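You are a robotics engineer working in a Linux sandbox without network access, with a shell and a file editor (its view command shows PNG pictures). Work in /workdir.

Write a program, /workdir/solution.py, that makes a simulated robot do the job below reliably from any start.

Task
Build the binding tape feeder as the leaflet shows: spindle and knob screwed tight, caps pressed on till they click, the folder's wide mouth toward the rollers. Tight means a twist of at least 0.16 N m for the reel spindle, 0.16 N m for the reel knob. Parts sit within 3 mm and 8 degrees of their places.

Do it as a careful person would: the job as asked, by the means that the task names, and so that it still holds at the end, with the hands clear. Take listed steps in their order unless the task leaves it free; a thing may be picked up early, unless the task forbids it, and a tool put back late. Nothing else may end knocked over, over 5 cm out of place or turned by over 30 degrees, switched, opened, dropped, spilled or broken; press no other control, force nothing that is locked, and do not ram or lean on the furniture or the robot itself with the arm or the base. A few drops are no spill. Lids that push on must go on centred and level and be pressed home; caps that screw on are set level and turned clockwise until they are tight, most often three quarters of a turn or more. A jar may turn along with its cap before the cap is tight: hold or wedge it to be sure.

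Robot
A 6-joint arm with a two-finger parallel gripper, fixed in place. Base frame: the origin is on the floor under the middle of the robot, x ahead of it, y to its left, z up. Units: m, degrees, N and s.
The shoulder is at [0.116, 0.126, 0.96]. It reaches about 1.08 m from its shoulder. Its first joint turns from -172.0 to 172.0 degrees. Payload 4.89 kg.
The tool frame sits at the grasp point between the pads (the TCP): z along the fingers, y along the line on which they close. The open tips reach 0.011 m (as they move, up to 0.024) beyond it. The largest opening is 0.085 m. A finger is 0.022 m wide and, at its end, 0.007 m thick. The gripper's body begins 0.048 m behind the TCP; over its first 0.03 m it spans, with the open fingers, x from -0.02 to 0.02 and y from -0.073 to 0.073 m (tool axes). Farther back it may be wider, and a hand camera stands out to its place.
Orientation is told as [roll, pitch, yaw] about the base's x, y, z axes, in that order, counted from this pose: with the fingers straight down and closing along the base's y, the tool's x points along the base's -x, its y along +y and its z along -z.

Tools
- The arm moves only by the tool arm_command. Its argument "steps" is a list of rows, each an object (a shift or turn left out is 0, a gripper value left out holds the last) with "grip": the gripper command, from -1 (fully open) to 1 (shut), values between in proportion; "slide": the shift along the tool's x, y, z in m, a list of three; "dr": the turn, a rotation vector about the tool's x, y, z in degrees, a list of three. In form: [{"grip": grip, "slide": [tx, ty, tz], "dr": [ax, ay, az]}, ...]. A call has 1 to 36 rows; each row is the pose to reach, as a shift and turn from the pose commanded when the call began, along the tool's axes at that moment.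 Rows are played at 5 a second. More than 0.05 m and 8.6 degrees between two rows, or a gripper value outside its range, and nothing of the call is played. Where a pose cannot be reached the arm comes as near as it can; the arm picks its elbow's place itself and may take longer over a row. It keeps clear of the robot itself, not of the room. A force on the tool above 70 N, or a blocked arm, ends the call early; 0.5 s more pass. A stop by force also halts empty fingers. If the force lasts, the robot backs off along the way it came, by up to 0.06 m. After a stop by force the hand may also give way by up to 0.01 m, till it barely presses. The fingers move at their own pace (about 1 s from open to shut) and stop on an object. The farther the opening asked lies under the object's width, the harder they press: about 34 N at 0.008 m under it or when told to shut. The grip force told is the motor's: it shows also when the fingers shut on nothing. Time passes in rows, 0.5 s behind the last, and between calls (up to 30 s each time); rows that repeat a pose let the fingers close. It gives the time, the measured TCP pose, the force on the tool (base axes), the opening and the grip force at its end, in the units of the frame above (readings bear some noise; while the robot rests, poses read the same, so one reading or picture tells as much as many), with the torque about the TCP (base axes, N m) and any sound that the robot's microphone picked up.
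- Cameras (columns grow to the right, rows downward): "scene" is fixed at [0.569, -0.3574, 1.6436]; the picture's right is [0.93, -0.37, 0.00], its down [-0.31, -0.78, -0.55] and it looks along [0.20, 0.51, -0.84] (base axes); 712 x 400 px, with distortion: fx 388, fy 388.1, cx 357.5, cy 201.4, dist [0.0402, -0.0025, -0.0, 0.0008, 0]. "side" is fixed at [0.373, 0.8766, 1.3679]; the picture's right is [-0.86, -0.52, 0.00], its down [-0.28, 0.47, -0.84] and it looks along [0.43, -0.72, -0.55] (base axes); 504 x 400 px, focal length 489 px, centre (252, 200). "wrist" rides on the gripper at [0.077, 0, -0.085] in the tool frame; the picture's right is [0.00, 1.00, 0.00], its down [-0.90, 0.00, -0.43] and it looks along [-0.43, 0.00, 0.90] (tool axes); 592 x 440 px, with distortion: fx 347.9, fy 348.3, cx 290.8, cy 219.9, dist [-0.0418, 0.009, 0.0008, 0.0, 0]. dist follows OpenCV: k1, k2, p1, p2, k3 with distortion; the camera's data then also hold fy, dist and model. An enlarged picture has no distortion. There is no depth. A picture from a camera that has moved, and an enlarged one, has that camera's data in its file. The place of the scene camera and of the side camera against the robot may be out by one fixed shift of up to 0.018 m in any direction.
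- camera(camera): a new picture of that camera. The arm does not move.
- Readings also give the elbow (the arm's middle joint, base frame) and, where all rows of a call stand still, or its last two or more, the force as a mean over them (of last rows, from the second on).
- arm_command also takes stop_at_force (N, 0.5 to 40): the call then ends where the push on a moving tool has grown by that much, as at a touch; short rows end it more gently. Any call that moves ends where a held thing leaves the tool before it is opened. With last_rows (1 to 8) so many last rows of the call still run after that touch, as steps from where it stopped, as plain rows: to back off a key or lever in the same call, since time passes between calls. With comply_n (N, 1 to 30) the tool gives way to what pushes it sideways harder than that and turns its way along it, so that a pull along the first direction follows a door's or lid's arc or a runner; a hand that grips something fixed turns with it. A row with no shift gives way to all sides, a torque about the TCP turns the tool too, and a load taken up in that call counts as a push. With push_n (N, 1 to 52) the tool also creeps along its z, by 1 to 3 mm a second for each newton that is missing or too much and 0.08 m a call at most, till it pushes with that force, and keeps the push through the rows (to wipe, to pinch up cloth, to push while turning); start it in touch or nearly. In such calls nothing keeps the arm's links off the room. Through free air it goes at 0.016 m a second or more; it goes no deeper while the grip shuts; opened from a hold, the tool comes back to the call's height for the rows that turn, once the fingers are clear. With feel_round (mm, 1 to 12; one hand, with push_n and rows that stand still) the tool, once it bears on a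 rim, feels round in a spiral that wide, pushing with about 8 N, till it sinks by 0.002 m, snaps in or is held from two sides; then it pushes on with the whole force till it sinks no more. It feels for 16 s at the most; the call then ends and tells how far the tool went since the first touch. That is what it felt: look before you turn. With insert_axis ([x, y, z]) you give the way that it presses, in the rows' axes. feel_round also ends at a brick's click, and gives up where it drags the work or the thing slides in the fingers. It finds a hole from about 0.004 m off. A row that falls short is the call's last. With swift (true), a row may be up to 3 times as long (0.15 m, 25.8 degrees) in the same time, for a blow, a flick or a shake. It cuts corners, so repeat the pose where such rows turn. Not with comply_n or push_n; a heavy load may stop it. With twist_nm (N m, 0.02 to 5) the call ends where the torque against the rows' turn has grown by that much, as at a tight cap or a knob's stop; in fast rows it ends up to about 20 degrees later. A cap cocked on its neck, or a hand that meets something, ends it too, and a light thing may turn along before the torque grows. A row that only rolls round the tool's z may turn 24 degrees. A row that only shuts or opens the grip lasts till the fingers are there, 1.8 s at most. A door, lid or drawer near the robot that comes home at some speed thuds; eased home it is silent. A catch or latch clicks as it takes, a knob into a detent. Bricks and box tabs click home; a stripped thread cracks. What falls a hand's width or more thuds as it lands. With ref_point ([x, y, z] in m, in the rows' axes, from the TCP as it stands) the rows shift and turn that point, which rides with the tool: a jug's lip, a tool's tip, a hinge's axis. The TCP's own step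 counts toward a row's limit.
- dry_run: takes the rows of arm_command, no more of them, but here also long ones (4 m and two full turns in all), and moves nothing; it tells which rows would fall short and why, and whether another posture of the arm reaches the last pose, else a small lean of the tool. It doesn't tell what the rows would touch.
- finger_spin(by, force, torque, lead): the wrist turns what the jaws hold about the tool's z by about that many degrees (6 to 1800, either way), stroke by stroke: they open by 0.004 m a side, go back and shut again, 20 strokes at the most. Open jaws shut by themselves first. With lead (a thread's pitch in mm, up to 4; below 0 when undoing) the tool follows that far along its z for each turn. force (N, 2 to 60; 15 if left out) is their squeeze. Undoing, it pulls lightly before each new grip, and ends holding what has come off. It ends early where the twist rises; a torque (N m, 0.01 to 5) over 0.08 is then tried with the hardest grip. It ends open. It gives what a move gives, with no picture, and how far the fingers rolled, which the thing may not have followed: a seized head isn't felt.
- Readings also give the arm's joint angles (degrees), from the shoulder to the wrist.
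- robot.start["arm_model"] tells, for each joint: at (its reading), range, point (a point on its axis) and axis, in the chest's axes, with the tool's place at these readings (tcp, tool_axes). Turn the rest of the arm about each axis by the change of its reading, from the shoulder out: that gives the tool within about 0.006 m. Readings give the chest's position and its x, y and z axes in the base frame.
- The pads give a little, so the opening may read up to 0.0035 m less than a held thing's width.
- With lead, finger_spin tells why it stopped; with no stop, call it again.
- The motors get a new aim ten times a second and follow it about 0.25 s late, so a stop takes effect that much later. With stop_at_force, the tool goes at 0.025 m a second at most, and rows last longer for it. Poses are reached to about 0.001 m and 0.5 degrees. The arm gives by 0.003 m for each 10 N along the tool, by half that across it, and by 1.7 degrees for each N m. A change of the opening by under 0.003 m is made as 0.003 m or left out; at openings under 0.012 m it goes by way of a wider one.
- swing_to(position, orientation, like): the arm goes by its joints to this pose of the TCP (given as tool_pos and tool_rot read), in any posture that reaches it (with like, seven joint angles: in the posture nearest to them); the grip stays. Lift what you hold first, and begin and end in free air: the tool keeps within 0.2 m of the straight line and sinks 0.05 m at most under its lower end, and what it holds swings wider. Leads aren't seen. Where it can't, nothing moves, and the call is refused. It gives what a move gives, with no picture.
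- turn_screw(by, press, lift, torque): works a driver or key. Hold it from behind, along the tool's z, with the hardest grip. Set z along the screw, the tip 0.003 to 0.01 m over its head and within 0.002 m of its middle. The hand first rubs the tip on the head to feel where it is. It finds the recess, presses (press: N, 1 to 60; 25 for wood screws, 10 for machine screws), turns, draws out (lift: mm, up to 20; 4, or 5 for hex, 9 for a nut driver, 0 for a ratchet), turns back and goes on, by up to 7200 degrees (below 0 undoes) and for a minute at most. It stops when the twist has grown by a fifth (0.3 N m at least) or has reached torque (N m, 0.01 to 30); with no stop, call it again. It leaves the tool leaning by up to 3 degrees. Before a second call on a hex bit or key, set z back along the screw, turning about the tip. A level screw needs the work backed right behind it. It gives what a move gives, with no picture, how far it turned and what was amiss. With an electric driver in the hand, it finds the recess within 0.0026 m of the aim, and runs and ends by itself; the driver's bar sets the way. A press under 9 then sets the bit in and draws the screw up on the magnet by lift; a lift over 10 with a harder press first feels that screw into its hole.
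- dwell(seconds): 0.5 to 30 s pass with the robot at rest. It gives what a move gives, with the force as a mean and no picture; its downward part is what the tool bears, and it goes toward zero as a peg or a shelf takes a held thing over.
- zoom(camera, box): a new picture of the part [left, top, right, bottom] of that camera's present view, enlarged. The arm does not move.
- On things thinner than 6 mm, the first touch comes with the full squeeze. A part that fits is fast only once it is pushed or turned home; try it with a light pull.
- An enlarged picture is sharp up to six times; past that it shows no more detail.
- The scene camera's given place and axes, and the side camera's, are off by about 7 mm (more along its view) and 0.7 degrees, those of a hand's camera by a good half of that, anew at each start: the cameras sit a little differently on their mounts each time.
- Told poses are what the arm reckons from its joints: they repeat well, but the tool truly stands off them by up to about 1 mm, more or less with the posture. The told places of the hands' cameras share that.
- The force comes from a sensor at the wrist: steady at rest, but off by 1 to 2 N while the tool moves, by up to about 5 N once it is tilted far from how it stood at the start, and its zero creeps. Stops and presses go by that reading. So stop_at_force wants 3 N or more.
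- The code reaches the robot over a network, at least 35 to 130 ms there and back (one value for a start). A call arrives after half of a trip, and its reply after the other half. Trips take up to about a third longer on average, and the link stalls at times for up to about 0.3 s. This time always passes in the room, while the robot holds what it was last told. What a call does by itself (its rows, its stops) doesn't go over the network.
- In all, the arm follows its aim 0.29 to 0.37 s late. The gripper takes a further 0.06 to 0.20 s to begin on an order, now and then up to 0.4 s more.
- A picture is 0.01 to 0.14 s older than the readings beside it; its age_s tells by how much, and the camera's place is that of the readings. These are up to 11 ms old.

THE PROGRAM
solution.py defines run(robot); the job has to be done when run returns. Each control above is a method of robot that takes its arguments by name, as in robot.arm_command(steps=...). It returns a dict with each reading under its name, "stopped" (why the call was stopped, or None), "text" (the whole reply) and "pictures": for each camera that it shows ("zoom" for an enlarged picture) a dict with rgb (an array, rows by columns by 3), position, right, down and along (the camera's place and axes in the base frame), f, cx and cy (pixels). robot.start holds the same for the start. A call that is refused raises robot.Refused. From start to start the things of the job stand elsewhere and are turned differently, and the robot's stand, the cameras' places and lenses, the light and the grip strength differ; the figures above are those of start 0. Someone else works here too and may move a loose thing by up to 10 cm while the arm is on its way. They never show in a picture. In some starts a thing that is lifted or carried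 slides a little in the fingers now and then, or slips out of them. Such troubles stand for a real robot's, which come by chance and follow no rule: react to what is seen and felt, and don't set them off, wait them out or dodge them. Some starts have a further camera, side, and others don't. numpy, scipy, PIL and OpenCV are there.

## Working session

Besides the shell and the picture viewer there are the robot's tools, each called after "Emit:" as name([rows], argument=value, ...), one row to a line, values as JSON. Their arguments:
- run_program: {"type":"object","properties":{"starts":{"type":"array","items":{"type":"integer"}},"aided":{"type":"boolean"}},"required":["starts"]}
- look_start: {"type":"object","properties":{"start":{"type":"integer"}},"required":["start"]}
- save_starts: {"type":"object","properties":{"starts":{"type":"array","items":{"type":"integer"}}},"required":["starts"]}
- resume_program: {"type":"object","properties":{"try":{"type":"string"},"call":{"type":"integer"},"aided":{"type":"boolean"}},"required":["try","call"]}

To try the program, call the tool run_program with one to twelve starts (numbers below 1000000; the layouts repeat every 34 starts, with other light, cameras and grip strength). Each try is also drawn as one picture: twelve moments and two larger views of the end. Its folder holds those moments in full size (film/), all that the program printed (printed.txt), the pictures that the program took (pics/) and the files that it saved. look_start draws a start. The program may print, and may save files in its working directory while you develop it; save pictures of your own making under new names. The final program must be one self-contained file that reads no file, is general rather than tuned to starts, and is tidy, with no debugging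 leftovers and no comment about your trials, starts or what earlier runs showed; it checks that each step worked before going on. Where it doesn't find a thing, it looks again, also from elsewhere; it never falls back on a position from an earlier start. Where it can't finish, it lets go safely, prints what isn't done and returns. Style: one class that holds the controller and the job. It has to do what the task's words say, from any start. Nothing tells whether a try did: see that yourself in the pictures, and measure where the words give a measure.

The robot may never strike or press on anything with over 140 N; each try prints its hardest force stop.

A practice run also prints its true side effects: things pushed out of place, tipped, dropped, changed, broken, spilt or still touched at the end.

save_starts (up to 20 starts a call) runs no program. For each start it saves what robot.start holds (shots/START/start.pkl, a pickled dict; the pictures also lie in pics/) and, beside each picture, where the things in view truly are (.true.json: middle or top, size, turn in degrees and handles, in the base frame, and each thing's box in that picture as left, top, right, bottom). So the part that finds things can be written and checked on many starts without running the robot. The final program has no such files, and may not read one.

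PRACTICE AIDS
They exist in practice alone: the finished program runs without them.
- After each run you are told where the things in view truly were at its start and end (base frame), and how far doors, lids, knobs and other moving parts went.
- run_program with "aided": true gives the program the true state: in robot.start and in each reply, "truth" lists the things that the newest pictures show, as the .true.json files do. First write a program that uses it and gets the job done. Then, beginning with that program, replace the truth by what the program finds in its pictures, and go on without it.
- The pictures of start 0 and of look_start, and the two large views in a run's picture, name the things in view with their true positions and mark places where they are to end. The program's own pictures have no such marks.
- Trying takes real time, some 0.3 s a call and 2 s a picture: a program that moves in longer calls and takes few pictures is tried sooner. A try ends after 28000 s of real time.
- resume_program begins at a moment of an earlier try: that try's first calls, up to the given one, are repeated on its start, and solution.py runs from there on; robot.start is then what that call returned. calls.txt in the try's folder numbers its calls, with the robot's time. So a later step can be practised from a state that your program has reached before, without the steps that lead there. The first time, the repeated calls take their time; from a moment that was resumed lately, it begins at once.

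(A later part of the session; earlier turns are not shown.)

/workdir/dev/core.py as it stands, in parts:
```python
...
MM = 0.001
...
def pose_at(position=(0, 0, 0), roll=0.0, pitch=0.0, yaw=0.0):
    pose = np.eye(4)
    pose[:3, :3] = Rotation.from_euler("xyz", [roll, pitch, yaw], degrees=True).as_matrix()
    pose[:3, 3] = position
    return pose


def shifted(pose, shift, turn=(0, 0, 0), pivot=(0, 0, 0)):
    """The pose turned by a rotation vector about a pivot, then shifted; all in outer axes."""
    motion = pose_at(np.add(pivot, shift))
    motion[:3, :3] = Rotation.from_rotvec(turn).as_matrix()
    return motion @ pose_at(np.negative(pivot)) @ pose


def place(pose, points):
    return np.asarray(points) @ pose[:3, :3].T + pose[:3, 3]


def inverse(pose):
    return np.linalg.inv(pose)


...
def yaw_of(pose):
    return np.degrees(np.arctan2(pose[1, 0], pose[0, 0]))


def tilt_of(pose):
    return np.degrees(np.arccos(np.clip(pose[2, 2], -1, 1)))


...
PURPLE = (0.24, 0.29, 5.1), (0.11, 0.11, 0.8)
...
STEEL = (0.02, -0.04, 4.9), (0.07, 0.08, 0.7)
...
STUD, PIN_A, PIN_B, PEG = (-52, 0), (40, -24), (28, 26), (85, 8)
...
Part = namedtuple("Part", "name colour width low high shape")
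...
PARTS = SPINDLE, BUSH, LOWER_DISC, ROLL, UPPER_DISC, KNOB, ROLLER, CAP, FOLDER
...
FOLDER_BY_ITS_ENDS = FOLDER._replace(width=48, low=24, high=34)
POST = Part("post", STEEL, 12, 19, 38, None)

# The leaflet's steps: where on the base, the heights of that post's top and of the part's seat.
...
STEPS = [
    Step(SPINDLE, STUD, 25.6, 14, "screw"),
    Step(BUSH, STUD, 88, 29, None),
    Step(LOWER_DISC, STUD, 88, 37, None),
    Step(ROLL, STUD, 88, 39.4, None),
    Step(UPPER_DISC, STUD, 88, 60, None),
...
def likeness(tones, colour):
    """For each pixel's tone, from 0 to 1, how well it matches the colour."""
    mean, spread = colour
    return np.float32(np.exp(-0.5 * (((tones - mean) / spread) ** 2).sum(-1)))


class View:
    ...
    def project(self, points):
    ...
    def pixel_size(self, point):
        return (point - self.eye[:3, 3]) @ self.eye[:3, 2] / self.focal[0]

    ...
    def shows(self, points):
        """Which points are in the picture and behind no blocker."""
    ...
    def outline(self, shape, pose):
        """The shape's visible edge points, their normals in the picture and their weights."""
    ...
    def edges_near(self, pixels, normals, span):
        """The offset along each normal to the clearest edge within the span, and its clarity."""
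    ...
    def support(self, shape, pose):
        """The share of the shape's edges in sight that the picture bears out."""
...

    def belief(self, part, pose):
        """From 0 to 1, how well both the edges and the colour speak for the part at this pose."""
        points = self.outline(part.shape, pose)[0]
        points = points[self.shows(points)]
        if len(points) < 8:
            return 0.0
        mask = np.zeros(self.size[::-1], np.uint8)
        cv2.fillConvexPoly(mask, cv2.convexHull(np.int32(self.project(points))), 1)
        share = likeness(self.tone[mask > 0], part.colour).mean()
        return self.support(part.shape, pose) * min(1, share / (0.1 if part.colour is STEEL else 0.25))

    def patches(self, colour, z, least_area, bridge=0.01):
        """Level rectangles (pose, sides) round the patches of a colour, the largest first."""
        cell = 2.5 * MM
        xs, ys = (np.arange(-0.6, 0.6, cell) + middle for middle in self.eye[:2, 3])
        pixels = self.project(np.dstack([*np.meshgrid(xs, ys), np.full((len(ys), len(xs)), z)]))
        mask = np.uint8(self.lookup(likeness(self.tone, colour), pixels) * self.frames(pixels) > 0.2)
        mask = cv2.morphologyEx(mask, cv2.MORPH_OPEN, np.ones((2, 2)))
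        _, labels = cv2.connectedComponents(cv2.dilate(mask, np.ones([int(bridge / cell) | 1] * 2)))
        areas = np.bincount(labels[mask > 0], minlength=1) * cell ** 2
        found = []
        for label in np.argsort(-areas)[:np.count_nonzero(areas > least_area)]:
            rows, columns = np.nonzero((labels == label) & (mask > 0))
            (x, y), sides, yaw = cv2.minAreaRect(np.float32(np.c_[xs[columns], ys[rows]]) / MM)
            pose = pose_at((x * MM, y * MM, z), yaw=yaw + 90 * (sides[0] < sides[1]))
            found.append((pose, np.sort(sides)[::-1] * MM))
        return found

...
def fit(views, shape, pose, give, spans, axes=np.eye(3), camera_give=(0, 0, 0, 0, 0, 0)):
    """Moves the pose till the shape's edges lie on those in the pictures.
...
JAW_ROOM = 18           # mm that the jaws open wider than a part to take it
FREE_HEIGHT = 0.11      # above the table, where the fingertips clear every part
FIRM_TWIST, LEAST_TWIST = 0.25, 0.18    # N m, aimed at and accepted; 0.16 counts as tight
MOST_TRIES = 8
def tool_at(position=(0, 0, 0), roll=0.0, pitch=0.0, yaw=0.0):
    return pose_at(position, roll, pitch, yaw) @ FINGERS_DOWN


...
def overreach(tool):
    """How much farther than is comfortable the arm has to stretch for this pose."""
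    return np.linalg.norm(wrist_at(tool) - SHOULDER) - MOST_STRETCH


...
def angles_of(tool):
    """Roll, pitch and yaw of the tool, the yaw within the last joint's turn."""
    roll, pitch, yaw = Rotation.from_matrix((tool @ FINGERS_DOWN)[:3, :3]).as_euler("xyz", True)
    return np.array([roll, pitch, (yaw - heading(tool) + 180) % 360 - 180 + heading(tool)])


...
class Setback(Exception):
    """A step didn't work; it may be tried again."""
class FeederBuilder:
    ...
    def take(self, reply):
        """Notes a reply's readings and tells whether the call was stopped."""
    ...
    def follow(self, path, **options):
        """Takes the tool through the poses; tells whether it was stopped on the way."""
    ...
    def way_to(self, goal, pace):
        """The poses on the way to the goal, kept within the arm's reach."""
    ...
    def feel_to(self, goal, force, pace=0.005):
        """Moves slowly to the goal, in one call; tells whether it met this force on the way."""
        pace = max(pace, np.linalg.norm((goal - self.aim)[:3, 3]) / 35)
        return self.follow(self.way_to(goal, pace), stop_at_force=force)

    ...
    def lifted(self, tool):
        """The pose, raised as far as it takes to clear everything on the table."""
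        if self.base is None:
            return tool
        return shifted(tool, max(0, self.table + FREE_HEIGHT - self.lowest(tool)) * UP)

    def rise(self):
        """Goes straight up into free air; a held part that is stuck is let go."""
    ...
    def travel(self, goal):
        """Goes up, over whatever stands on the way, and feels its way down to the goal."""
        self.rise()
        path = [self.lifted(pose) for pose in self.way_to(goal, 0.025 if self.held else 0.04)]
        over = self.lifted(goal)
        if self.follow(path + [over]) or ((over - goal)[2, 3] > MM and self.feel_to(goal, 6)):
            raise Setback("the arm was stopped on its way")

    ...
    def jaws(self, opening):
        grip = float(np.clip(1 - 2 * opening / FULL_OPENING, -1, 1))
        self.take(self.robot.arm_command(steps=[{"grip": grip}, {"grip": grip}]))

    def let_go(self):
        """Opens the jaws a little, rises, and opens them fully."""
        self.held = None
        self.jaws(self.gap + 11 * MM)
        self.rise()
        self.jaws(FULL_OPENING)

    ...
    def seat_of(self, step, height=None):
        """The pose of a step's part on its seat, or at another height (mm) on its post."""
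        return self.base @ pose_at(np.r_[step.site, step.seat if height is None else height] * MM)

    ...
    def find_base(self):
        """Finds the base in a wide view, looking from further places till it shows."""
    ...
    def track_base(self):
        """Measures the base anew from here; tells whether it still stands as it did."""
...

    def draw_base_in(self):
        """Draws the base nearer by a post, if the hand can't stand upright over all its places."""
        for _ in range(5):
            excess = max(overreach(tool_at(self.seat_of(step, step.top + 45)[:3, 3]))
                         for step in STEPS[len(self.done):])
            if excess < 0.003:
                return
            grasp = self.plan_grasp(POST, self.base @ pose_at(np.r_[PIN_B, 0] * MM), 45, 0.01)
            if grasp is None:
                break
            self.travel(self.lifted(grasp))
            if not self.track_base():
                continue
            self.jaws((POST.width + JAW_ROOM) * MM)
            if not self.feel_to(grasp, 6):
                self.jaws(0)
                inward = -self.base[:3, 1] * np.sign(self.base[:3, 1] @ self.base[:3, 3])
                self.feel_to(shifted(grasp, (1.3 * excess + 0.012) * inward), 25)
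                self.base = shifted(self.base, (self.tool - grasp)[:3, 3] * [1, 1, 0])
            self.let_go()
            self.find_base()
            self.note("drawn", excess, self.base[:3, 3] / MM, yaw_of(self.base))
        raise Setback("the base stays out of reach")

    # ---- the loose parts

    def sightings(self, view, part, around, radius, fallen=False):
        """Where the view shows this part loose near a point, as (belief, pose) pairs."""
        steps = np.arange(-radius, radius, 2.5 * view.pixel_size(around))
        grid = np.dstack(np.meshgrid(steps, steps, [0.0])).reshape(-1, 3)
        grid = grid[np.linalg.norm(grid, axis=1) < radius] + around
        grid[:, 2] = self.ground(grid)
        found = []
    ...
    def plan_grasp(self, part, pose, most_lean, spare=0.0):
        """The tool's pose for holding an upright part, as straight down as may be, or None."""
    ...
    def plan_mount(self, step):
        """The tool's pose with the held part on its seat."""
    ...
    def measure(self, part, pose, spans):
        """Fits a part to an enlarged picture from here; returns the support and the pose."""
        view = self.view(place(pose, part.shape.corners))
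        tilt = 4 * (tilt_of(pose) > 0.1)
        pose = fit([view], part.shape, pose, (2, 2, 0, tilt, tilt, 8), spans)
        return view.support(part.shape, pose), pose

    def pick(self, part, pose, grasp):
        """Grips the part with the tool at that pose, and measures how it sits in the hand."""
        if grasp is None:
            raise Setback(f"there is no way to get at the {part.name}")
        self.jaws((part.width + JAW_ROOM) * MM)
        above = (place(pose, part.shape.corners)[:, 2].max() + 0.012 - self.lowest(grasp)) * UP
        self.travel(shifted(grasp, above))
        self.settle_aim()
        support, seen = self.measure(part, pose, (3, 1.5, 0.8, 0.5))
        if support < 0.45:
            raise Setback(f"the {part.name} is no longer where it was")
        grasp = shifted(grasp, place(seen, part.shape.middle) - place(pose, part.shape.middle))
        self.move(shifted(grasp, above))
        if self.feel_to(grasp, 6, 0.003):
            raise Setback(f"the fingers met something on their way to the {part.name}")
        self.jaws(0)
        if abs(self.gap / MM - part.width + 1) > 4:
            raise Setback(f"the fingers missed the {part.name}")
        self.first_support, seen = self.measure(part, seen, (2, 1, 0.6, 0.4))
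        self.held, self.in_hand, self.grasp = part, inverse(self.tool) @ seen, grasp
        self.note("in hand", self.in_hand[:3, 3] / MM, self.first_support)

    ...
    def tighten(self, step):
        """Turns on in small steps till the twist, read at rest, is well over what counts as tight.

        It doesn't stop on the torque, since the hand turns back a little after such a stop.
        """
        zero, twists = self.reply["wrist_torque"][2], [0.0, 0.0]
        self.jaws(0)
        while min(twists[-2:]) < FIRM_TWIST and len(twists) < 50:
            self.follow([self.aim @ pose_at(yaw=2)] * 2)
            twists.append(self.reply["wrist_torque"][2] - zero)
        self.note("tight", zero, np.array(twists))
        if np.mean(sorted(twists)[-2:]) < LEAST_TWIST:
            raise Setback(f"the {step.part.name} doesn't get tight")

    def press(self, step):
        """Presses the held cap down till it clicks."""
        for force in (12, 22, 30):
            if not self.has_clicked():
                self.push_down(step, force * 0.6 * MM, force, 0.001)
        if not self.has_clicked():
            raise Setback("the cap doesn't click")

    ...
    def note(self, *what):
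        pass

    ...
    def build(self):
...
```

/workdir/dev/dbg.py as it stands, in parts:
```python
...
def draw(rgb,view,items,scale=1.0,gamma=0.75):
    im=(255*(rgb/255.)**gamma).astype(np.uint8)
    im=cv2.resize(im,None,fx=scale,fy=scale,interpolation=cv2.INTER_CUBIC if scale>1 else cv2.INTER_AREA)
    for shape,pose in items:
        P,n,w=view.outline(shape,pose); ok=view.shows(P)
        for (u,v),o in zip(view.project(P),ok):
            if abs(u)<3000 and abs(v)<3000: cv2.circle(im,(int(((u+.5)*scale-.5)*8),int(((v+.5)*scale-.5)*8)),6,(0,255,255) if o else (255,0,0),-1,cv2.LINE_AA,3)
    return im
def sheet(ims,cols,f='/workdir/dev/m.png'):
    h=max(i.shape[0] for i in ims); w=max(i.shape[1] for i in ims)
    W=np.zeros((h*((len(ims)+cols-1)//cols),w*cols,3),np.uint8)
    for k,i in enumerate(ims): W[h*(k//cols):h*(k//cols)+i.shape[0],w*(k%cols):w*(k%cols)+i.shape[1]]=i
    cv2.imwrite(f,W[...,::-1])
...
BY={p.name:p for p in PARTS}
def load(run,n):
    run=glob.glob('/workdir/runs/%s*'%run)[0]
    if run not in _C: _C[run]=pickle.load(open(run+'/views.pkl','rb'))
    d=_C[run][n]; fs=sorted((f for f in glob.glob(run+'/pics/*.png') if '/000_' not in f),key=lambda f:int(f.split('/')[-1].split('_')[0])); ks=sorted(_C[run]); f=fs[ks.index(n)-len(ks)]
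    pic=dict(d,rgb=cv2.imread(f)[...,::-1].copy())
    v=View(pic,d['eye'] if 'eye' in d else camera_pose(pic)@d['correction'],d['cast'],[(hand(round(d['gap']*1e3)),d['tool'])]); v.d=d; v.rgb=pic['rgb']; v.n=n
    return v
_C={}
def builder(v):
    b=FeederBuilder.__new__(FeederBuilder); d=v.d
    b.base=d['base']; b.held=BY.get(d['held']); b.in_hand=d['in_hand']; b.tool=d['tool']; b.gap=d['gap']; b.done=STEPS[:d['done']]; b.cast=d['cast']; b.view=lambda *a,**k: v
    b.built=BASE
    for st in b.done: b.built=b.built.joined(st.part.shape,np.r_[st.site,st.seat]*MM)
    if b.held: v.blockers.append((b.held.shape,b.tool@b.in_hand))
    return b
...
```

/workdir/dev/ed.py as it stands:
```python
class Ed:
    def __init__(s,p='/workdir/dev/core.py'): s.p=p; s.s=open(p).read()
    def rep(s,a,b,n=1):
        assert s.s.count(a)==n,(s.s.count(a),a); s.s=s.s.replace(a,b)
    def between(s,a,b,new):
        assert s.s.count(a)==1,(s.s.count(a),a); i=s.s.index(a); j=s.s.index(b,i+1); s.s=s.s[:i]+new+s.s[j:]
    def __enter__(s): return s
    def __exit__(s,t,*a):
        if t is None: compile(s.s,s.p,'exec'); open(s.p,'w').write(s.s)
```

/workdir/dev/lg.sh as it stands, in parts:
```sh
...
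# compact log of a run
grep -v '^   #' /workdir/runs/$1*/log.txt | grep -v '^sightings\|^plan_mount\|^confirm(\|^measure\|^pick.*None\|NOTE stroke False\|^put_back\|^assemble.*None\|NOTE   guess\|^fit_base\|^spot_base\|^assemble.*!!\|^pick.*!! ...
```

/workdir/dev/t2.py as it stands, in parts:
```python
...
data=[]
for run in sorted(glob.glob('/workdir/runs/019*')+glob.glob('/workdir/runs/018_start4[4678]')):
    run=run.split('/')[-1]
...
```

```bash
cd /workdir/dev; cat > t3.py <<'E'
from dbg import *
import dbg,re
def sup(v,shape,pose):
    points, normals, weights = v.outline(shape, pose)
    shown = v.shows(points)
    if weights[shown].sum() < 0.2 * weights.sum(): return 0,0
    slack = max(1.0, 0.5 * MM / v.pixel_size(pose[:3, 3]))
    offsets, clarity = v.edges_near(v.project(points[shown]), normals[shown], slack)
    s=clarity*(abs(offsets)<=slack); w=weights[shown]; n=normals[shown]
    ang=np.arange(8)*np.pi/8; k=(n@np.array([np.cos(ang),np.sin(ang)]))**4*w[:,None]
    return np.average(s,weights=w),(s@k/(k.sum(0)+1e-12)).min()
rows=[]
for d in sorted(glob.glob('/workdir/runs/019*')):
    run=d.split('/')[-1]; V=pickle.load(open(d+'/views.pkl','rb'))
    true={}
    for l in open(d+'/log.txt'):
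        m=re.match(r'find\((.*?)\) -> <\[(.*?)\]',l)
        if m: true.setdefault(m[1],[]).append(np.array(m[2].split(),float)*MM)
    for n,x in V.items():
        if x['f']>420 or not x['fits'] or x['fits'][0][0]=='base': continue
        v=load(run,n); v.blockers.append((builder(v).built,x['base']))
        for name,p0,p,eye in x['fits']:
            b=v.belief(BY[name],p)
            if b>0.42:
                dist=min(np.linalg.norm(p[:2,3]-t[:2]) for t in true[name])
                a,m=sup(v,BY[name].shape,p)
                rows.append((name,dist<0.003 and p[2,2]>.9999,dist>0.03,b,m*b/a,run,n,p[:3,3]))
    dbg._C.clear()
for part in PARTS:
    T=np.array([r[3:5] for r in rows if r[0]==part.name and r[1]]); F=np.array([r[3:5] for r in rows if r[0]==part.name and r[2]]).reshape(-1,2)
    print(part.name,len(T),'true pct',np.percentile(T,[0,10,50],axis=0).T.round(2).tolist(),len(F),'false',np.sort(F,0)[::-1][:6].T.round(2).tolist())
pickle.dump(rows,open('/tmp/rows.pkl','wb'))
E
python3 t3.py
```

```text
spindle 24 true pct [[0.58, 0.61, 0.7], [0.55, 0.57, 0.63]] 2 false [[0.45, 0.44], [0.37, 0.33]]
bush 21 true pct [[0.92, 0.93, 0.97], [0.87, 0.92, 0.95]] 0 false [[], []]
lower disc 24 true pct [[0.79, 0.8, 0.87], [0.75, 0.76, 0.81]] 0 false [[], []]
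tape roll 22 true pct [[0.65, 0.67, 0.79], [0.52, 0.54, 0.74]] 0 false [[], []]
upper disc 24 true pct [[0.73, 0.83, 0.93], [0.55, 0.79, 0.89]] 0 false [[], []]
knob 19 true pct [[0.51, 0.62, 0.76], [0.42, 0.53, 0.68]] 1 false [[0.74], [0.6]]
roller 97 true pct [[0.65, 0.75, 0.85], [0.59, 0.71, 0.81]] 7 false [[0.49, 0.48, 0.48, 0.46, 0.46, 0.44], [0.42, 0.4, 0.35, 0.29, 0.24, 0.22]]
cap 117 true pct [[0.68, 0.81, 0.84], [0.64, 0.79, 0.81]] 0 false [[], []]
folder 44 true pct [[0.43, 0.52, 0.65], [0.13, 0.28, 0.56]] 123 false [[0.73, 0.73, 0.72, 0.72, 0.71, 0.7], [0.51, 0.5, 0.48, 0.48, 0.46, 0.44]]
```

```bash
cd /workdir/dev; python3 - <<'E'
from ed import Ed
with Ed() as e:
    e.rep("(14, 0), (14.9, 1), (14.5, 13.5), (13.3, 16), (9, 17)","(14.1, 0), (14.9, 0.9), (14.3, 13), (12.7, 16), (9, 17)")
E
cat > t4.py <<'E'
from dbg import *
import dbg,re
exec(open('t3.py').read().split('rows=[]')[0])
def share(v,part,pose):
    points = v.outline(part.shape, pose)[0]; points = points[v.shows(points)]
    mask = np.zeros(v.size[::-1], np.uint8)
    cv2.fillConvexPoly(mask, cv2.convexHull(np.int32(v.project(points))), 1)
    return likeness(v.tone[mask > 0], part.colour).mean()
rows=[]
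for d in sorted(glob.glob('/workdir/runs/019*')+glob.glob('/workdir/runs/018_start[345][5468]')):
    run=d.split('/')[-1]; V=pickle.load(open(d+'/views.pkl','rb'))
    true={}
    for l in open(d+'/log.txt'):
        m=re.match(r'find\((.*?)\) -> <\[(.*?)\]',l)
        if m: true.setdefault(m[1],[]).append(np.array(m[2].split(),float)*MM)
    for n,x in V.items():
        if x['f']>420 or not x['fits'] or x['fits'][0][0]=='base': continue
        v=load(run,n); v.blockers.append((builder(v).built,x['base'])); best={}
        for name,p0,p,eye in x['fits']:
            if name not in true: continue
            a,m=sup(v,BY[name].shape,p)
            if a>0.42:
                dist=[np.linalg.norm(p[:2,3]-t[:2]) for t in true[name]]
                r=(name,min(dist)<0.003 and p[2,2]>.9999,min(dist)>0.03,a,m,share(v,BY[name],p),run,n,p)
                if r[1]:
                    k=name,np.argmin(dist); best[k]=max(best.get(k,r),r,key=lambda r:r[4])
                else: rows.append(r)
        rows+=best.values()
    dbg._C.clear()
for part in PARTS:
    T=np.array([r[3:6] for r in rows if r[0]==part.name and r[1]]); F=np.array([r[3:6] for r in rows if r[0]==part.name and r[2]]).reshape(-1,3)
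    print(part.name,len(T),'true sup,min,share pct',np.percentile(T,[0,10,50],axis=0).T.round(2).tolist(),len(F),'false',F[np.argsort(-F[:,1])[:6]].round(2).tolist())
pickle.dump(rows,open('/tmp/rows.pkl','wb'))
E
python3 t4.py; python3 - <<'E'
from dbg import *
rows=pickle.load(open('/tmp/rows.pkl','rb')); ims=[]
sel=sorted([r for r in rows if r[0]=='spindle' and r[1]],key=lambda r:r[4])[:3]+sorted([r for r in rows if r[0]=='tape roll' and r[1]],key=lambda r:r[4])[:1]+sorted([r for r in rows if r[0]=='knob' and r[2]],key=lambda r:-r[4])[:2]+sorted([r for r in rows if r[0]=='folder' and r[2]],key=lambda r:-r[4])[:2]+sorted([r for r in rows if r[0]=='folder' and r[1]],key=lambda r:r[4])[:2]
for r in sel:
    v=load(r[6],r[7]); sh=BY[r[0]].shape; p=r[8]; c=v.project(place(p,sh.corners)); lo=np.maximum(c.min(0)-12,0).astype(int); hi=(c.max(0)+12).astype(int); s=330/max(hi-lo)
    im=draw(v.rgb,v,[(sh,p)],s,0.7)[int(lo[1]*s):int(hi[1]*s),int(lo[0]*s):int(hi[0]*s)].copy(); cv2.putText(im,'%s %.2f %.2f'%(r[0],r[4],r[5]),(5,20),0,.5,(255,255,0),1); ims.append(im)
sheet(ims,5)
E
```

```text
spindle 25 true sup,min,share pct [[0.59, 0.67, 0.73], [0.57, 0.6, 0.67], [0.38, 0.41, 0.45]] 7 false [[0.45, 0.37, 0.12], [0.44, 0.35, 0.15], [0.43, 0.33, 0.11], [0.44, 0.33, 0.12], [0.44, 0.33, 0.1], [0.46, 0.3, 0.0]]
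bush 23 true sup,min,share pct [[0.93, 0.96, 0.98], [0.92, 0.92, 0.95], [0.56, 0.6, 0.62]] 0 false []
lower disc 24 true sup,min,share pct [[0.83, 0.85, 0.89], [0.79, 0.81, 0.83], [0.45, 0.61, 0.79]] 3 false [[0.58, 0.23, 0.08], [0.44, 0.1, 0.1], [0.49, 0.09, 0.0]]
tape roll 22 true sup,min,share pct [[0.65, 0.73, 0.87], [0.54, 0.67, 0.81], [0.32, 0.35, 0.44]] 0 false []
upper disc 24 true sup,min,share pct [[0.87, 0.89, 0.97], [0.79, 0.86, 0.95], [0.35, 0.57, 0.79]] 0 false []
knob 22 true sup,min,share pct [[0.8, 0.82, 0.94], [0.63, 0.73, 0.9], [0.49, 0.52, 0.62]] 47 false [[0.79, 0.62, 0.22], [0.72, 0.6, 0.06], [0.77, 0.57, 0.05], [0.55, 0.49, 0.07], [0.62, 0.47, 0.04], [0.51, 0.45, 0.07]]
roller 64 true sup,min,share pct [[0.76, 0.83, 0.87], [0.69, 0.77, 0.84], [0.58, 0.6, 0.68]] 12 false [[0.58, 0.49, 0.0], [0.56, 0.46, 0.0], [0.49, 0.42, 0.75], [0.48, 0.4, 0.75], [0.43, 0.37, 0.73], [0.42, 0.35, 0.74]]
cap 64 true sup,min,share pct [[0.8, 0.82, 0.84], [0.73, 0.8, 0.81], [0.19, 0.51, 0.63]] 10 false [[0.49, 0.37, 0.04], [0.49, 0.37, 0.04], [0.57, 0.36, 0.07], [0.53, 0.33, 0.06], [0.5, 0.29, 0.06], [0.43, 0.2, 0.06]]
folder 29 true sup,min,share pct [[0.66, 0.7, 0.78], [0.4, 0.55, 0.63], [0.41, 0.45, 0.61]] 141 false [[0.6, 0.51, 0.66], [0.6, 0.5, 0.67], [0.57, 0.48, 0.67], [0.57, 0.48, 0.67], [0.58, 0.46, 0.65], [0.56, 0.44, 0.67]]
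```

View /workdir/dev/m.png

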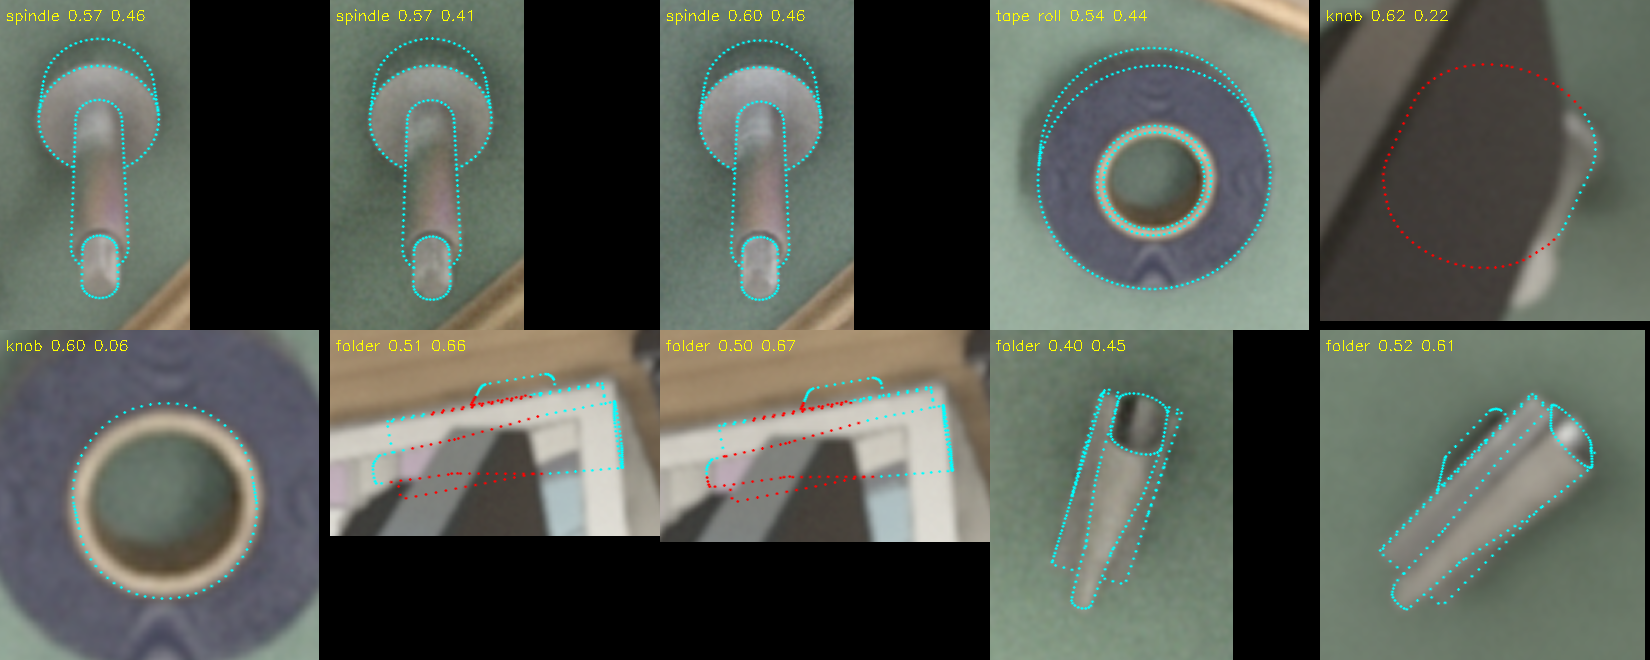

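```bash
cd /workdir/dev; python3 - <<'E'
from ed import Ed
with Ed() as e:
    e.between('''    def belief(self, part, pose):''','''    def patches(''','''    def belief(self, part, pose):
        """From 0 to 1, how well the edges in sight and the colour speak for the part there."""
        points, _, weights = self.outline(part.shape, pose)
        shown = self.shows(points)
        if shown.sum() < 8:
            return 0.0
        mask = np.zeros(self.size[::-1], np.uint8)
        cv2.fillConvexPoly(mask, cv2.convexHull(np.int32(self.project(points[shown]))), 1)
        tint = likeness(self.tone[mask > 0], part.colour).mean()
        in_sight = np.average(shown, weights=weights)
        return self.support(part.shape, pose) * min(1, tint / 0.22) * min(1, in_sight / 0.7)

''')
    e.rep('''        tilt = 4 * (tilt_of(pose) > 0.1)
        pose = fit([view], part.shape, pose, (2, 2, 0, tilt, tilt, 8), spans)
''','''        pose = fit([view], part.shape, pose, (2, 2, 0, 0, 0, 0), spans)
''')
    e.rep("grasp = shifted(grasp, place(seen, part.shape.middle) - place(pose, part.shape.middle))","grasp = shifted(grasp, (seen - pose)[:3, 3])")
    e.between('''        zero, twists = self.reply["wrist_torque"][2], [0.0, 0.0]''','''    def press(''','''        zero, twists, firmest = self.reply["wrist_torque"][2], [0.0], 0.0
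        self.jaws(0)
        while firmest < FIRM_TWIST and len(twists) < 40:
            self.follow([self.aim @ pose_at(yaw=2)] * 2)
            twists.append(self.reply["wrist_torque"][2] - zero)
            firmest = np.mean(sorted(twists)[-2:])
        self.note("tight", zero, np.array(twists))
        if firmest < LEAST_TWIST:
            raise Setback(f"the {step.part.name} doesn't get tight")

''')
    e.rep("FIRM_TWIST, LEAST_TWIST = 0.25, 0.18 ","FIRM_TWIST, LEAST_TWIST = 0.26, 0.18 ")
    e.rep('''POST = Part("post", STEEL, 12, 19, 38, None)
''','''# What the base may be drawn by.
HANDLES = {PIN_B: Part("post", PURPLE, 12, 19, 38, None), STUD: Part("stud", STEEL, 6, 16, 25, None)}
''')
    e.between('''    def draw_base_in(self):''','''    # ---- the loose parts''','''    def draw_base_in(self):
        """Draws the base nearer, if the hand can't stand upright over all the places left."""
        for _ in range(6):
            excess, site = max((overreach(tool_at(self.seat_of(step, step.top + 45)[:3, 3])),
                                step.site) for step in STEPS[len(self.done):])
            if excess < 0.003:
                return
            site = STUD if site == STUD and not self.done else PIN_B
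            grasp = self.plan_grasp(HANDLES[site], self.base @ pose_at(np.r_[site, 0] * MM), 45, 0.01)
            if grasp is None:
                break
            self.travel(self.lifted(grasp))
            if not self.track_base():
                continue
            self.jaws((HANDLES[site].width + JAW_ROOM) * MM)
            if not self.feel_to(grasp, 6):
                self.jaws(0)
                self.feel_to(shifted(grasp, (-1.1 * excess - 0.008, 0, 0)), 25)
                self.base = shifted(self.base, (self.tool - grasp)[:3, 3] * [1, 1, 0])
            self.let_go()
            self.find_base()
            self.note("drawn", site, excess, self.base[:3, 3] / MM, yaw_of(self.base))
        raise Setback("the base stays out of reach")

''')
E
cat > drops.py <<'E'
"""Practice: the real job, but the jaws are opened on purpose during some carries."""
import numpy as np, core, wrap
from core import *
def make(plan_for):
    def hook(b):
        key=int(abs(b.robot.start['tool_pos'][0]*1e4+b.robot.start['joint angles'][0]*77+b.lens['f']*100))
        rng=np.random.default_rng(key); plan=plan_for(rng); b.note('plan',key,str(plan))
        carry=b.carry
        def dropping(step):
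            k=len(b.done)
            if k in plan:
                lean=plan.pop(k); b.rise()
                goal=b.lifted(b.plan_mount(step)); path=[b.lifted(p) for p in b.way_to(goal,0.025)]
                n=max(1,int(rng.uniform(0.15,1.05)*len(path))); path=path[:n]
                if lean:
                    b.follow(path); a=angles_of(b.aim)
                    for s in (1,-1):
                        t=b.lifted(tool_at(b.aim[:3,3],pitch=s*lean,yaw=a[2]))
                        if overreach(t)<0: b.travel(t); break
                    path=[b.aim]
                else:
                    b.follow(path[:-3]); path=path[-3:]
                rows=[dict(slide=(inverse(b.aim)@p)[:3,3].tolist(),dr=Rotation.from_matrix((inverse(b.aim)@p)[:3,:3]).as_rotvec(degrees=True).tolist(),grip=float(1-2*(b.gap+.01)/.085)) for p in path]
                b.held=None; r=b.robot.arm_command(steps=rows); b.aim=path[-1]; b.take(r); b.last_seen=b.tool
                b.note('DROPPED',step.part,lean,b.tool); b.robot.dwell(seconds=1)
                raise Setback('DROP '+step.part.name)
            carry(step)
        b.carry=dropping
        b.build()
    return lambda robot: wrap.run(robot,hook)
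E
cat > ../solution.py <<'E'
import sys; sys.path.insert(0,'/workdir/dev')
import drops
run = drops.make(lambda rng: {k: int(rng.choice([0, 0, 45])) if k not in (2, 4) else 0 for k in range(11)})
E
```

```text
(no output)
```

Emit:
run_program(starts=[68,70,76,83])

```text
start 68: the program ran to its end; ended at 2825 s after 1252 calls; force stops 0; side effects: none; picture: runs/020_start68/film.png
truly, at the start (base frame, m): feeder base middle [0.89, 0.169, 0.786], turned -81.0 degrees; nylon bush middle [0.767, -0.043, 0.759], turned -90.0 degrees; lower disc middle [0.872, 0.55, 0.767], turned -93.0 degrees; binding tape roll middle [0.768, 0.48, 0.765], turned -93.0 degrees; upper disc middle [0.865, 0.4, 0.762], turned -93.0 degrees; guide roller middle [0.867, -0.182, 0.768], turned -90.0 degrees; guide roller middle [0.867, -0.242, 0.768], turned -90.0 degrees; tape folder middle [0.767, -0.115, 0.779], turned -90.0 degrees; reel spindle middle [0.867, -0.042, 0.792], turned -90.0 degrees; reel knob middle [0.867, -0.112, 0.763], turned -90.0 degrees; roller cap middle [0.767, -0.193, 0.76], turned -90.0 degrees; roller cap middle [0.767, -0.248, 0.76], turned -90.0 degrees; roller tray middle [0.812, -0.147, 0.756], turned -90.0 degrees
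truly, at the end (base frame, m): feeder base middle [0.89, 0.17, 0.786], turned -81.0 degrees; nylon bush middle [0.881, 0.221, 0.783], turned -67.0 degrees; lower disc middle [0.882, 0.221, 0.799], turned -119.0 degrees; binding tape roll middle [0.881, 0.221, 0.8], turned -124.0 degrees; upper disc middle [0.882, 0.221, 0.818], turned -143.0 degrees; guide roller middle [0.872, 0.126, 0.801], turned -87.0 degrees; guide roller middle [0.919, 0.146, 0.801], turned -102.0 degrees; tape folder middle [0.767, -0.115, 0.779], turned -89.0 degrees; reel spindle middle [0.882, 0.221, 0.801], turned -12.0 degrees; reel knob middle [0.882, 0.221, 0.836], turned -38.0 degrees; roller cap middle [0.872, 0.126, 0.82], turned -116.0 degrees; roller cap middle [0.831, 0.437, 0.76], turned -143.0 degrees; reel tray middle [0.828, 0.477, 0.756], turned -93.0 degrees; marking chalk middle [0.834, 0.674, 0.753], turned 4.0 degrees; sewing pedal middle [1.06, 0.457, 0.785], turned to -0.0 degrees (shut 0.0, open 11.0); foot control middle [1.06, 0.45, 0.758], turned -90.0 degrees
truly, parts that move: sewing pedal turns from 0 (shut) to 11 (open) degrees: -0 at the start, -0 to -0 on the way, -0 at the end
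Setback: DROP spindle.
Setback: DROP bush.
Setback: DROP lower disc.
Setback: DROP tape roll.
Setback: DROP upper disc.
Setback: there is no way to get at the upper disc.
Setback: there is no way to get at the upper disc.
Setback: there is no way to get at the upper disc.
Setback: there is no way to get at the upper disc.
Setback: DROP knob.
Setback: DROP roller.
Setback: DROP roller.
Setback: the roller has slid in the fingers.
Setback: DROP cap.
Setback: DROP cap.
Setback: there is no way to get at the cap.
Setback: the cap doesn't lift.
Setback: the cap doesn't lift.
Setback: the cap doesn't go down on its post.
Setback: the cap doesn't go down on its post.
Setback: the cap doesn't go down on its post.
Setback: the cap doesn't go down on its post.
Not fitted: cap, folder.
sim 2825s real 1884s calls 1252

start 70: the program ran to its end; ended at 1455 s after 603 calls; force stops 0; side effects: none; picture: runs/020_start70/film.png
truly, at the start (base frame, m): feeder base middle [0.869, 0.168, 0.786], turned -100.0 degrees; nylon bush middle [0.781, -0.022, 0.759], turned -90.0 degrees; lower disc middle [0.859, 0.54, 0.767], turned -91.0 degrees; binding tape roll middle [0.757, 0.467, 0.765], turned -91.0 degrees; upper disc middle [0.856, 0.39, 0.762], turned -91.0 degrees; guide roller middle [0.88, -0.163, 0.768], turned -90.0 degrees; guide roller middle [0.88, -0.223, 0.768], turned -90.0 degrees; tape folder middle [0.781, -0.094, 0.779], turned -90.0 degrees; reel spindle middle [0.881, -0.023, 0.792], turned -90.0 degrees; reel knob middle [0.881, -0.093, 0.763], turned -90.0 degrees; roller cap middle [0.78, -0.172, 0.76], turned -90.0 degrees; roller cap middle [0.78, -0.227, 0.76], turned -90.0 degrees
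truly, at the end (base frame, m): feeder base middle [0.869, 0.168, 0.786], turned -100.0 degrees; nylon bush middle [0.878, 0.219, 0.783], turned 177.0 degrees; lower disc middle [0.878, 0.22, 0.799], turned -110.0 degrees; binding tape roll middle [0.878, 0.219, 0.8], turned -107.0 degrees; upper disc middle [0.878, 0.22, 0.818], turned -96.0 degrees; guide roller middle [0.88, -0.163, 0.768], turned -90.0 degrees; guide roller middle [0.88, -0.223, 0.768], turned -90.0 degrees; tape folder middle [0.781, -0.094, 0.779], turned -90.0 degrees; reel spindle middle [0.878, 0.219, 0.801], turned 90.0 degrees; reel knob middle [0.856, 0.159, 0.772], turned -69.0 degrees; roller cap middle [0.78, -0.172, 0.76], turned -90.0 degrees; roller cap middle [0.78, -0.227, 0.76], turned -90.0 degrees; roller tray middle [0.826, -0.128, 0.756], turned -90.0 degrees; reel tray middle [0.817, 0.466, 0.756], turned -91.0 degrees; tape feeder leaflet middle [1.135, 0.165, 0.883], turned -90.0 degrees
truly, parts that move: sewing pedal turns from 0 (shut) to 11 (open) degrees: -0 at the start, -0 to -0 on the way, -0 at the end
Setback: DROP spindle.
Setback: the spindle slipped out of the fingers.
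Setback: DROP bush.
Setback: DROP lower disc.
Setback: DROP tape roll.
Setback: DROP upper disc.
Setback: DROP knob.
Setback: the fingers met something on their way to the knob.
Setback: the knob isn't to be seen.
Setback: there is no way to get at the knob.
Setback: there is no way to get at the knob.
Setback: there is no way to get at the knob.
Setback: the knob isn't to be seen.
Setback: there is no way to get at the knob.
Not fitted: knob, roller, roller, cap, cap, folder.
sim 1455s real 1019s calls 603

start 76: the program ran to its end; ended at 2490 s after 1080 calls; force stops 0; side effects: none; picture: runs/020_start76/film.png
truly, at the start (base frame, m): feeder base middle [0.939, 0.221, 0.786], turned -95.0 degrees; nylon bush middle [0.834, 0.027, 0.759], turned -90.0 degrees; lower disc middle [0.92, 0.58, 0.767], turned -90.0 degrees; binding tape roll middle [0.82, 0.506, 0.765], turned -90.0 degrees; upper disc middle [0.919, 0.43, 0.762], turned -90.0 degrees; guide roller middle [0.934, -0.113, 0.768], turned -90.0 degrees; guide roller middle [0.934, -0.173, 0.768], turned -90.0 degrees; tape folder middle [0.834, -0.045, 0.779], turned -90.0 degrees; reel spindle middle [0.934, 0.027, 0.792], turned -90.0 degrees; reel knob middle [0.934, -0.043, 0.763], turned -90.0 degrees; roller cap middle [0.834, -0.123, 0.76], turned -90.0 degrees; roller cap middle [0.834, -0.178, 0.76], turned -90.0 degrees; roller tray middle [0.879, -0.078, 0.756], turned -90.0 degrees
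truly, at the end (base frame, m): feeder base middle [0.905, 0.223, 0.786], turned -89.0 degrees; nylon bush middle [0.904, 0.275, 0.783], turned -75.0 degrees; lower disc middle [0.904, 0.274, 0.799], turned -111.0 degrees; binding tape roll middle [0.904, 0.274, 0.8], turned -110.0 degrees; upper disc middle [0.904, 0.275, 0.818], turned -102.0 degrees; guide roller middle [0.932, 0.195, 0.801], turned -138.0 degrees; guide roller middle [0.882, 0.182, 0.801], turned 10.0 degrees; tape folder middle [0.834, -0.045, 0.779], turned -90.0 degrees; reel spindle middle [0.904, 0.275, 0.801], turned 112.0 degrees; reel knob middle [0.904, 0.275, 0.836], turned 148.0 degrees; roller cap middle [0.882, 0.182, 0.82], turned -155.0 degrees; roller cap middle [0.892, -0.136, 0.76], turned 55.0 degrees; roller tray middle [0.879, -0.078, 0.756], turned -90.0 degrees; pressing board middle [1.135, -0.145, 0.756], turned -90.0 degrees; dotted cotton piece middle [1.161, -0.165, 0.763], its own corners [[1.079, -0.072, 0.762], [1.077, -0.246, 0.766], [1.232, -0.253, 0.763], [1.235, -0.08, 0.762]], 100% lying open
truly, parts that move: sewing pedal turns from 0 (shut) to 11 (open) degrees: -0 at the start, -0 to -0 on the way, -0 at the end
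Setback: DROP spindle.
Setback: DROP bush.
Setback: DROP lower disc.
Setback: DROP tape roll.
Setback: the tape roll is no longer where it was.
Setback: DROP upper disc.
Setback: DROP knob.
Setback: DROP roller.
Setback: DROP roller.
Setback: DROP cap.
Setback: there is no way to get at the cap.
Setback: DROP cap.
Setback: the cap is no longer where it was.
Setback: the cap is no longer where it was.
Setback: the cap is no longer where it was.
Setback: the cap doesn't go down on its post.
Setback: the cap doesn't go down on its post.
Setback: the cap doesn't go down on its post.
Not fitted: cap, folder.
sim 2490s real 1595s calls 1080

start 83: the program ran to its end; ended at 719 s after 342 calls; force stops 0; side effects: none; picture: runs/020_start83/film.png
truly, at the start (base frame, m): feeder base middle [0.8, 0.115, 0.786], turned -85.0 degrees; nylon bush middle [0.683, -0.076, 0.759], turned -91.0 degrees; lower disc middle [0.77, 0.48, 0.767], turned -90.0 degrees; binding tape roll middle [0.67, 0.405, 0.765], turned -90.0 degrees; upper disc middle [0.77, 0.33, 0.762], turned -90.0 degrees; guide roller middle [0.781, -0.218, 0.768], turned -91.0 degrees; guide roller middle [0.78, -0.278, 0.768], turned -91.0 degrees; tape folder middle [0.682, -0.148, 0.779], turned -91.0 degrees; reel spindle middle [0.783, -0.078, 0.792], turned -91.0 degrees; reel knob middle [0.782, -0.148, 0.763], turned -91.0 degrees; roller cap middle [0.681, -0.226, 0.76], turned -91.0 degrees; roller cap middle [0.68, -0.281, 0.76], turned -91.0 degrees; roller tray middle [0.726, -0.182, 0.756], turned -91.0 degrees
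truly, at the end (base frame, m): feeder base middle [0.8, 0.115, 0.786], turned -85.0 degrees; nylon bush middle [0.695, -0.067, 0.759], turned -118.0 degrees; lower disc middle [0.77, 0.48, 0.767], turned -90.0 degrees; binding tape roll middle [0.67, 0.405, 0.765], turned -90.0 degrees; upper disc middle [0.77, 0.33, 0.762], turned -90.0 degrees; guide roller middle [0.756, -0.247, 0.768], turned -99.0 degrees; guide roller middle [0.743, -0.308, 0.768], turned -100.0 degrees; tape folder middle [0.665, -0.165, 0.779], turned -100.0 degrees; reel spindle middle [0.796, 0.167, 0.801], turned 23.0 degrees; reel knob middle [0.764, -0.179, 0.763], turned -99.0 degrees; roller cap middle [0.653, -0.242, 0.76], turned -99.0 degrees; roller cap middle [0.646, -0.297, 0.76], turned -99.0 degrees; roller tray middle [0.705, -0.204, 0.756], turned -99.0 degrees
truly, parts that move: sewing pedal turns from 0 (shut) to 11 (open) degrees: -0 at the start, -0 to -0 on the way, -0 at the end
Setback: DROP spindle.
Setback: DROP bush.
Setback: the fingers missed the bush.
Setback: the fingers missed the bush.
Setback: the fingers missed the bush.
Setback: the fingers missed the bush.
Setback: the fingers missed the bush.
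Setback: the fingers missed the bush.
Setback: the fingers missed the bush.
Not fitted: bush, lower disc, tape roll, upper disc, knob, roller, roller, cap, cap, folder.
sim 719s real 436s calls 342
```

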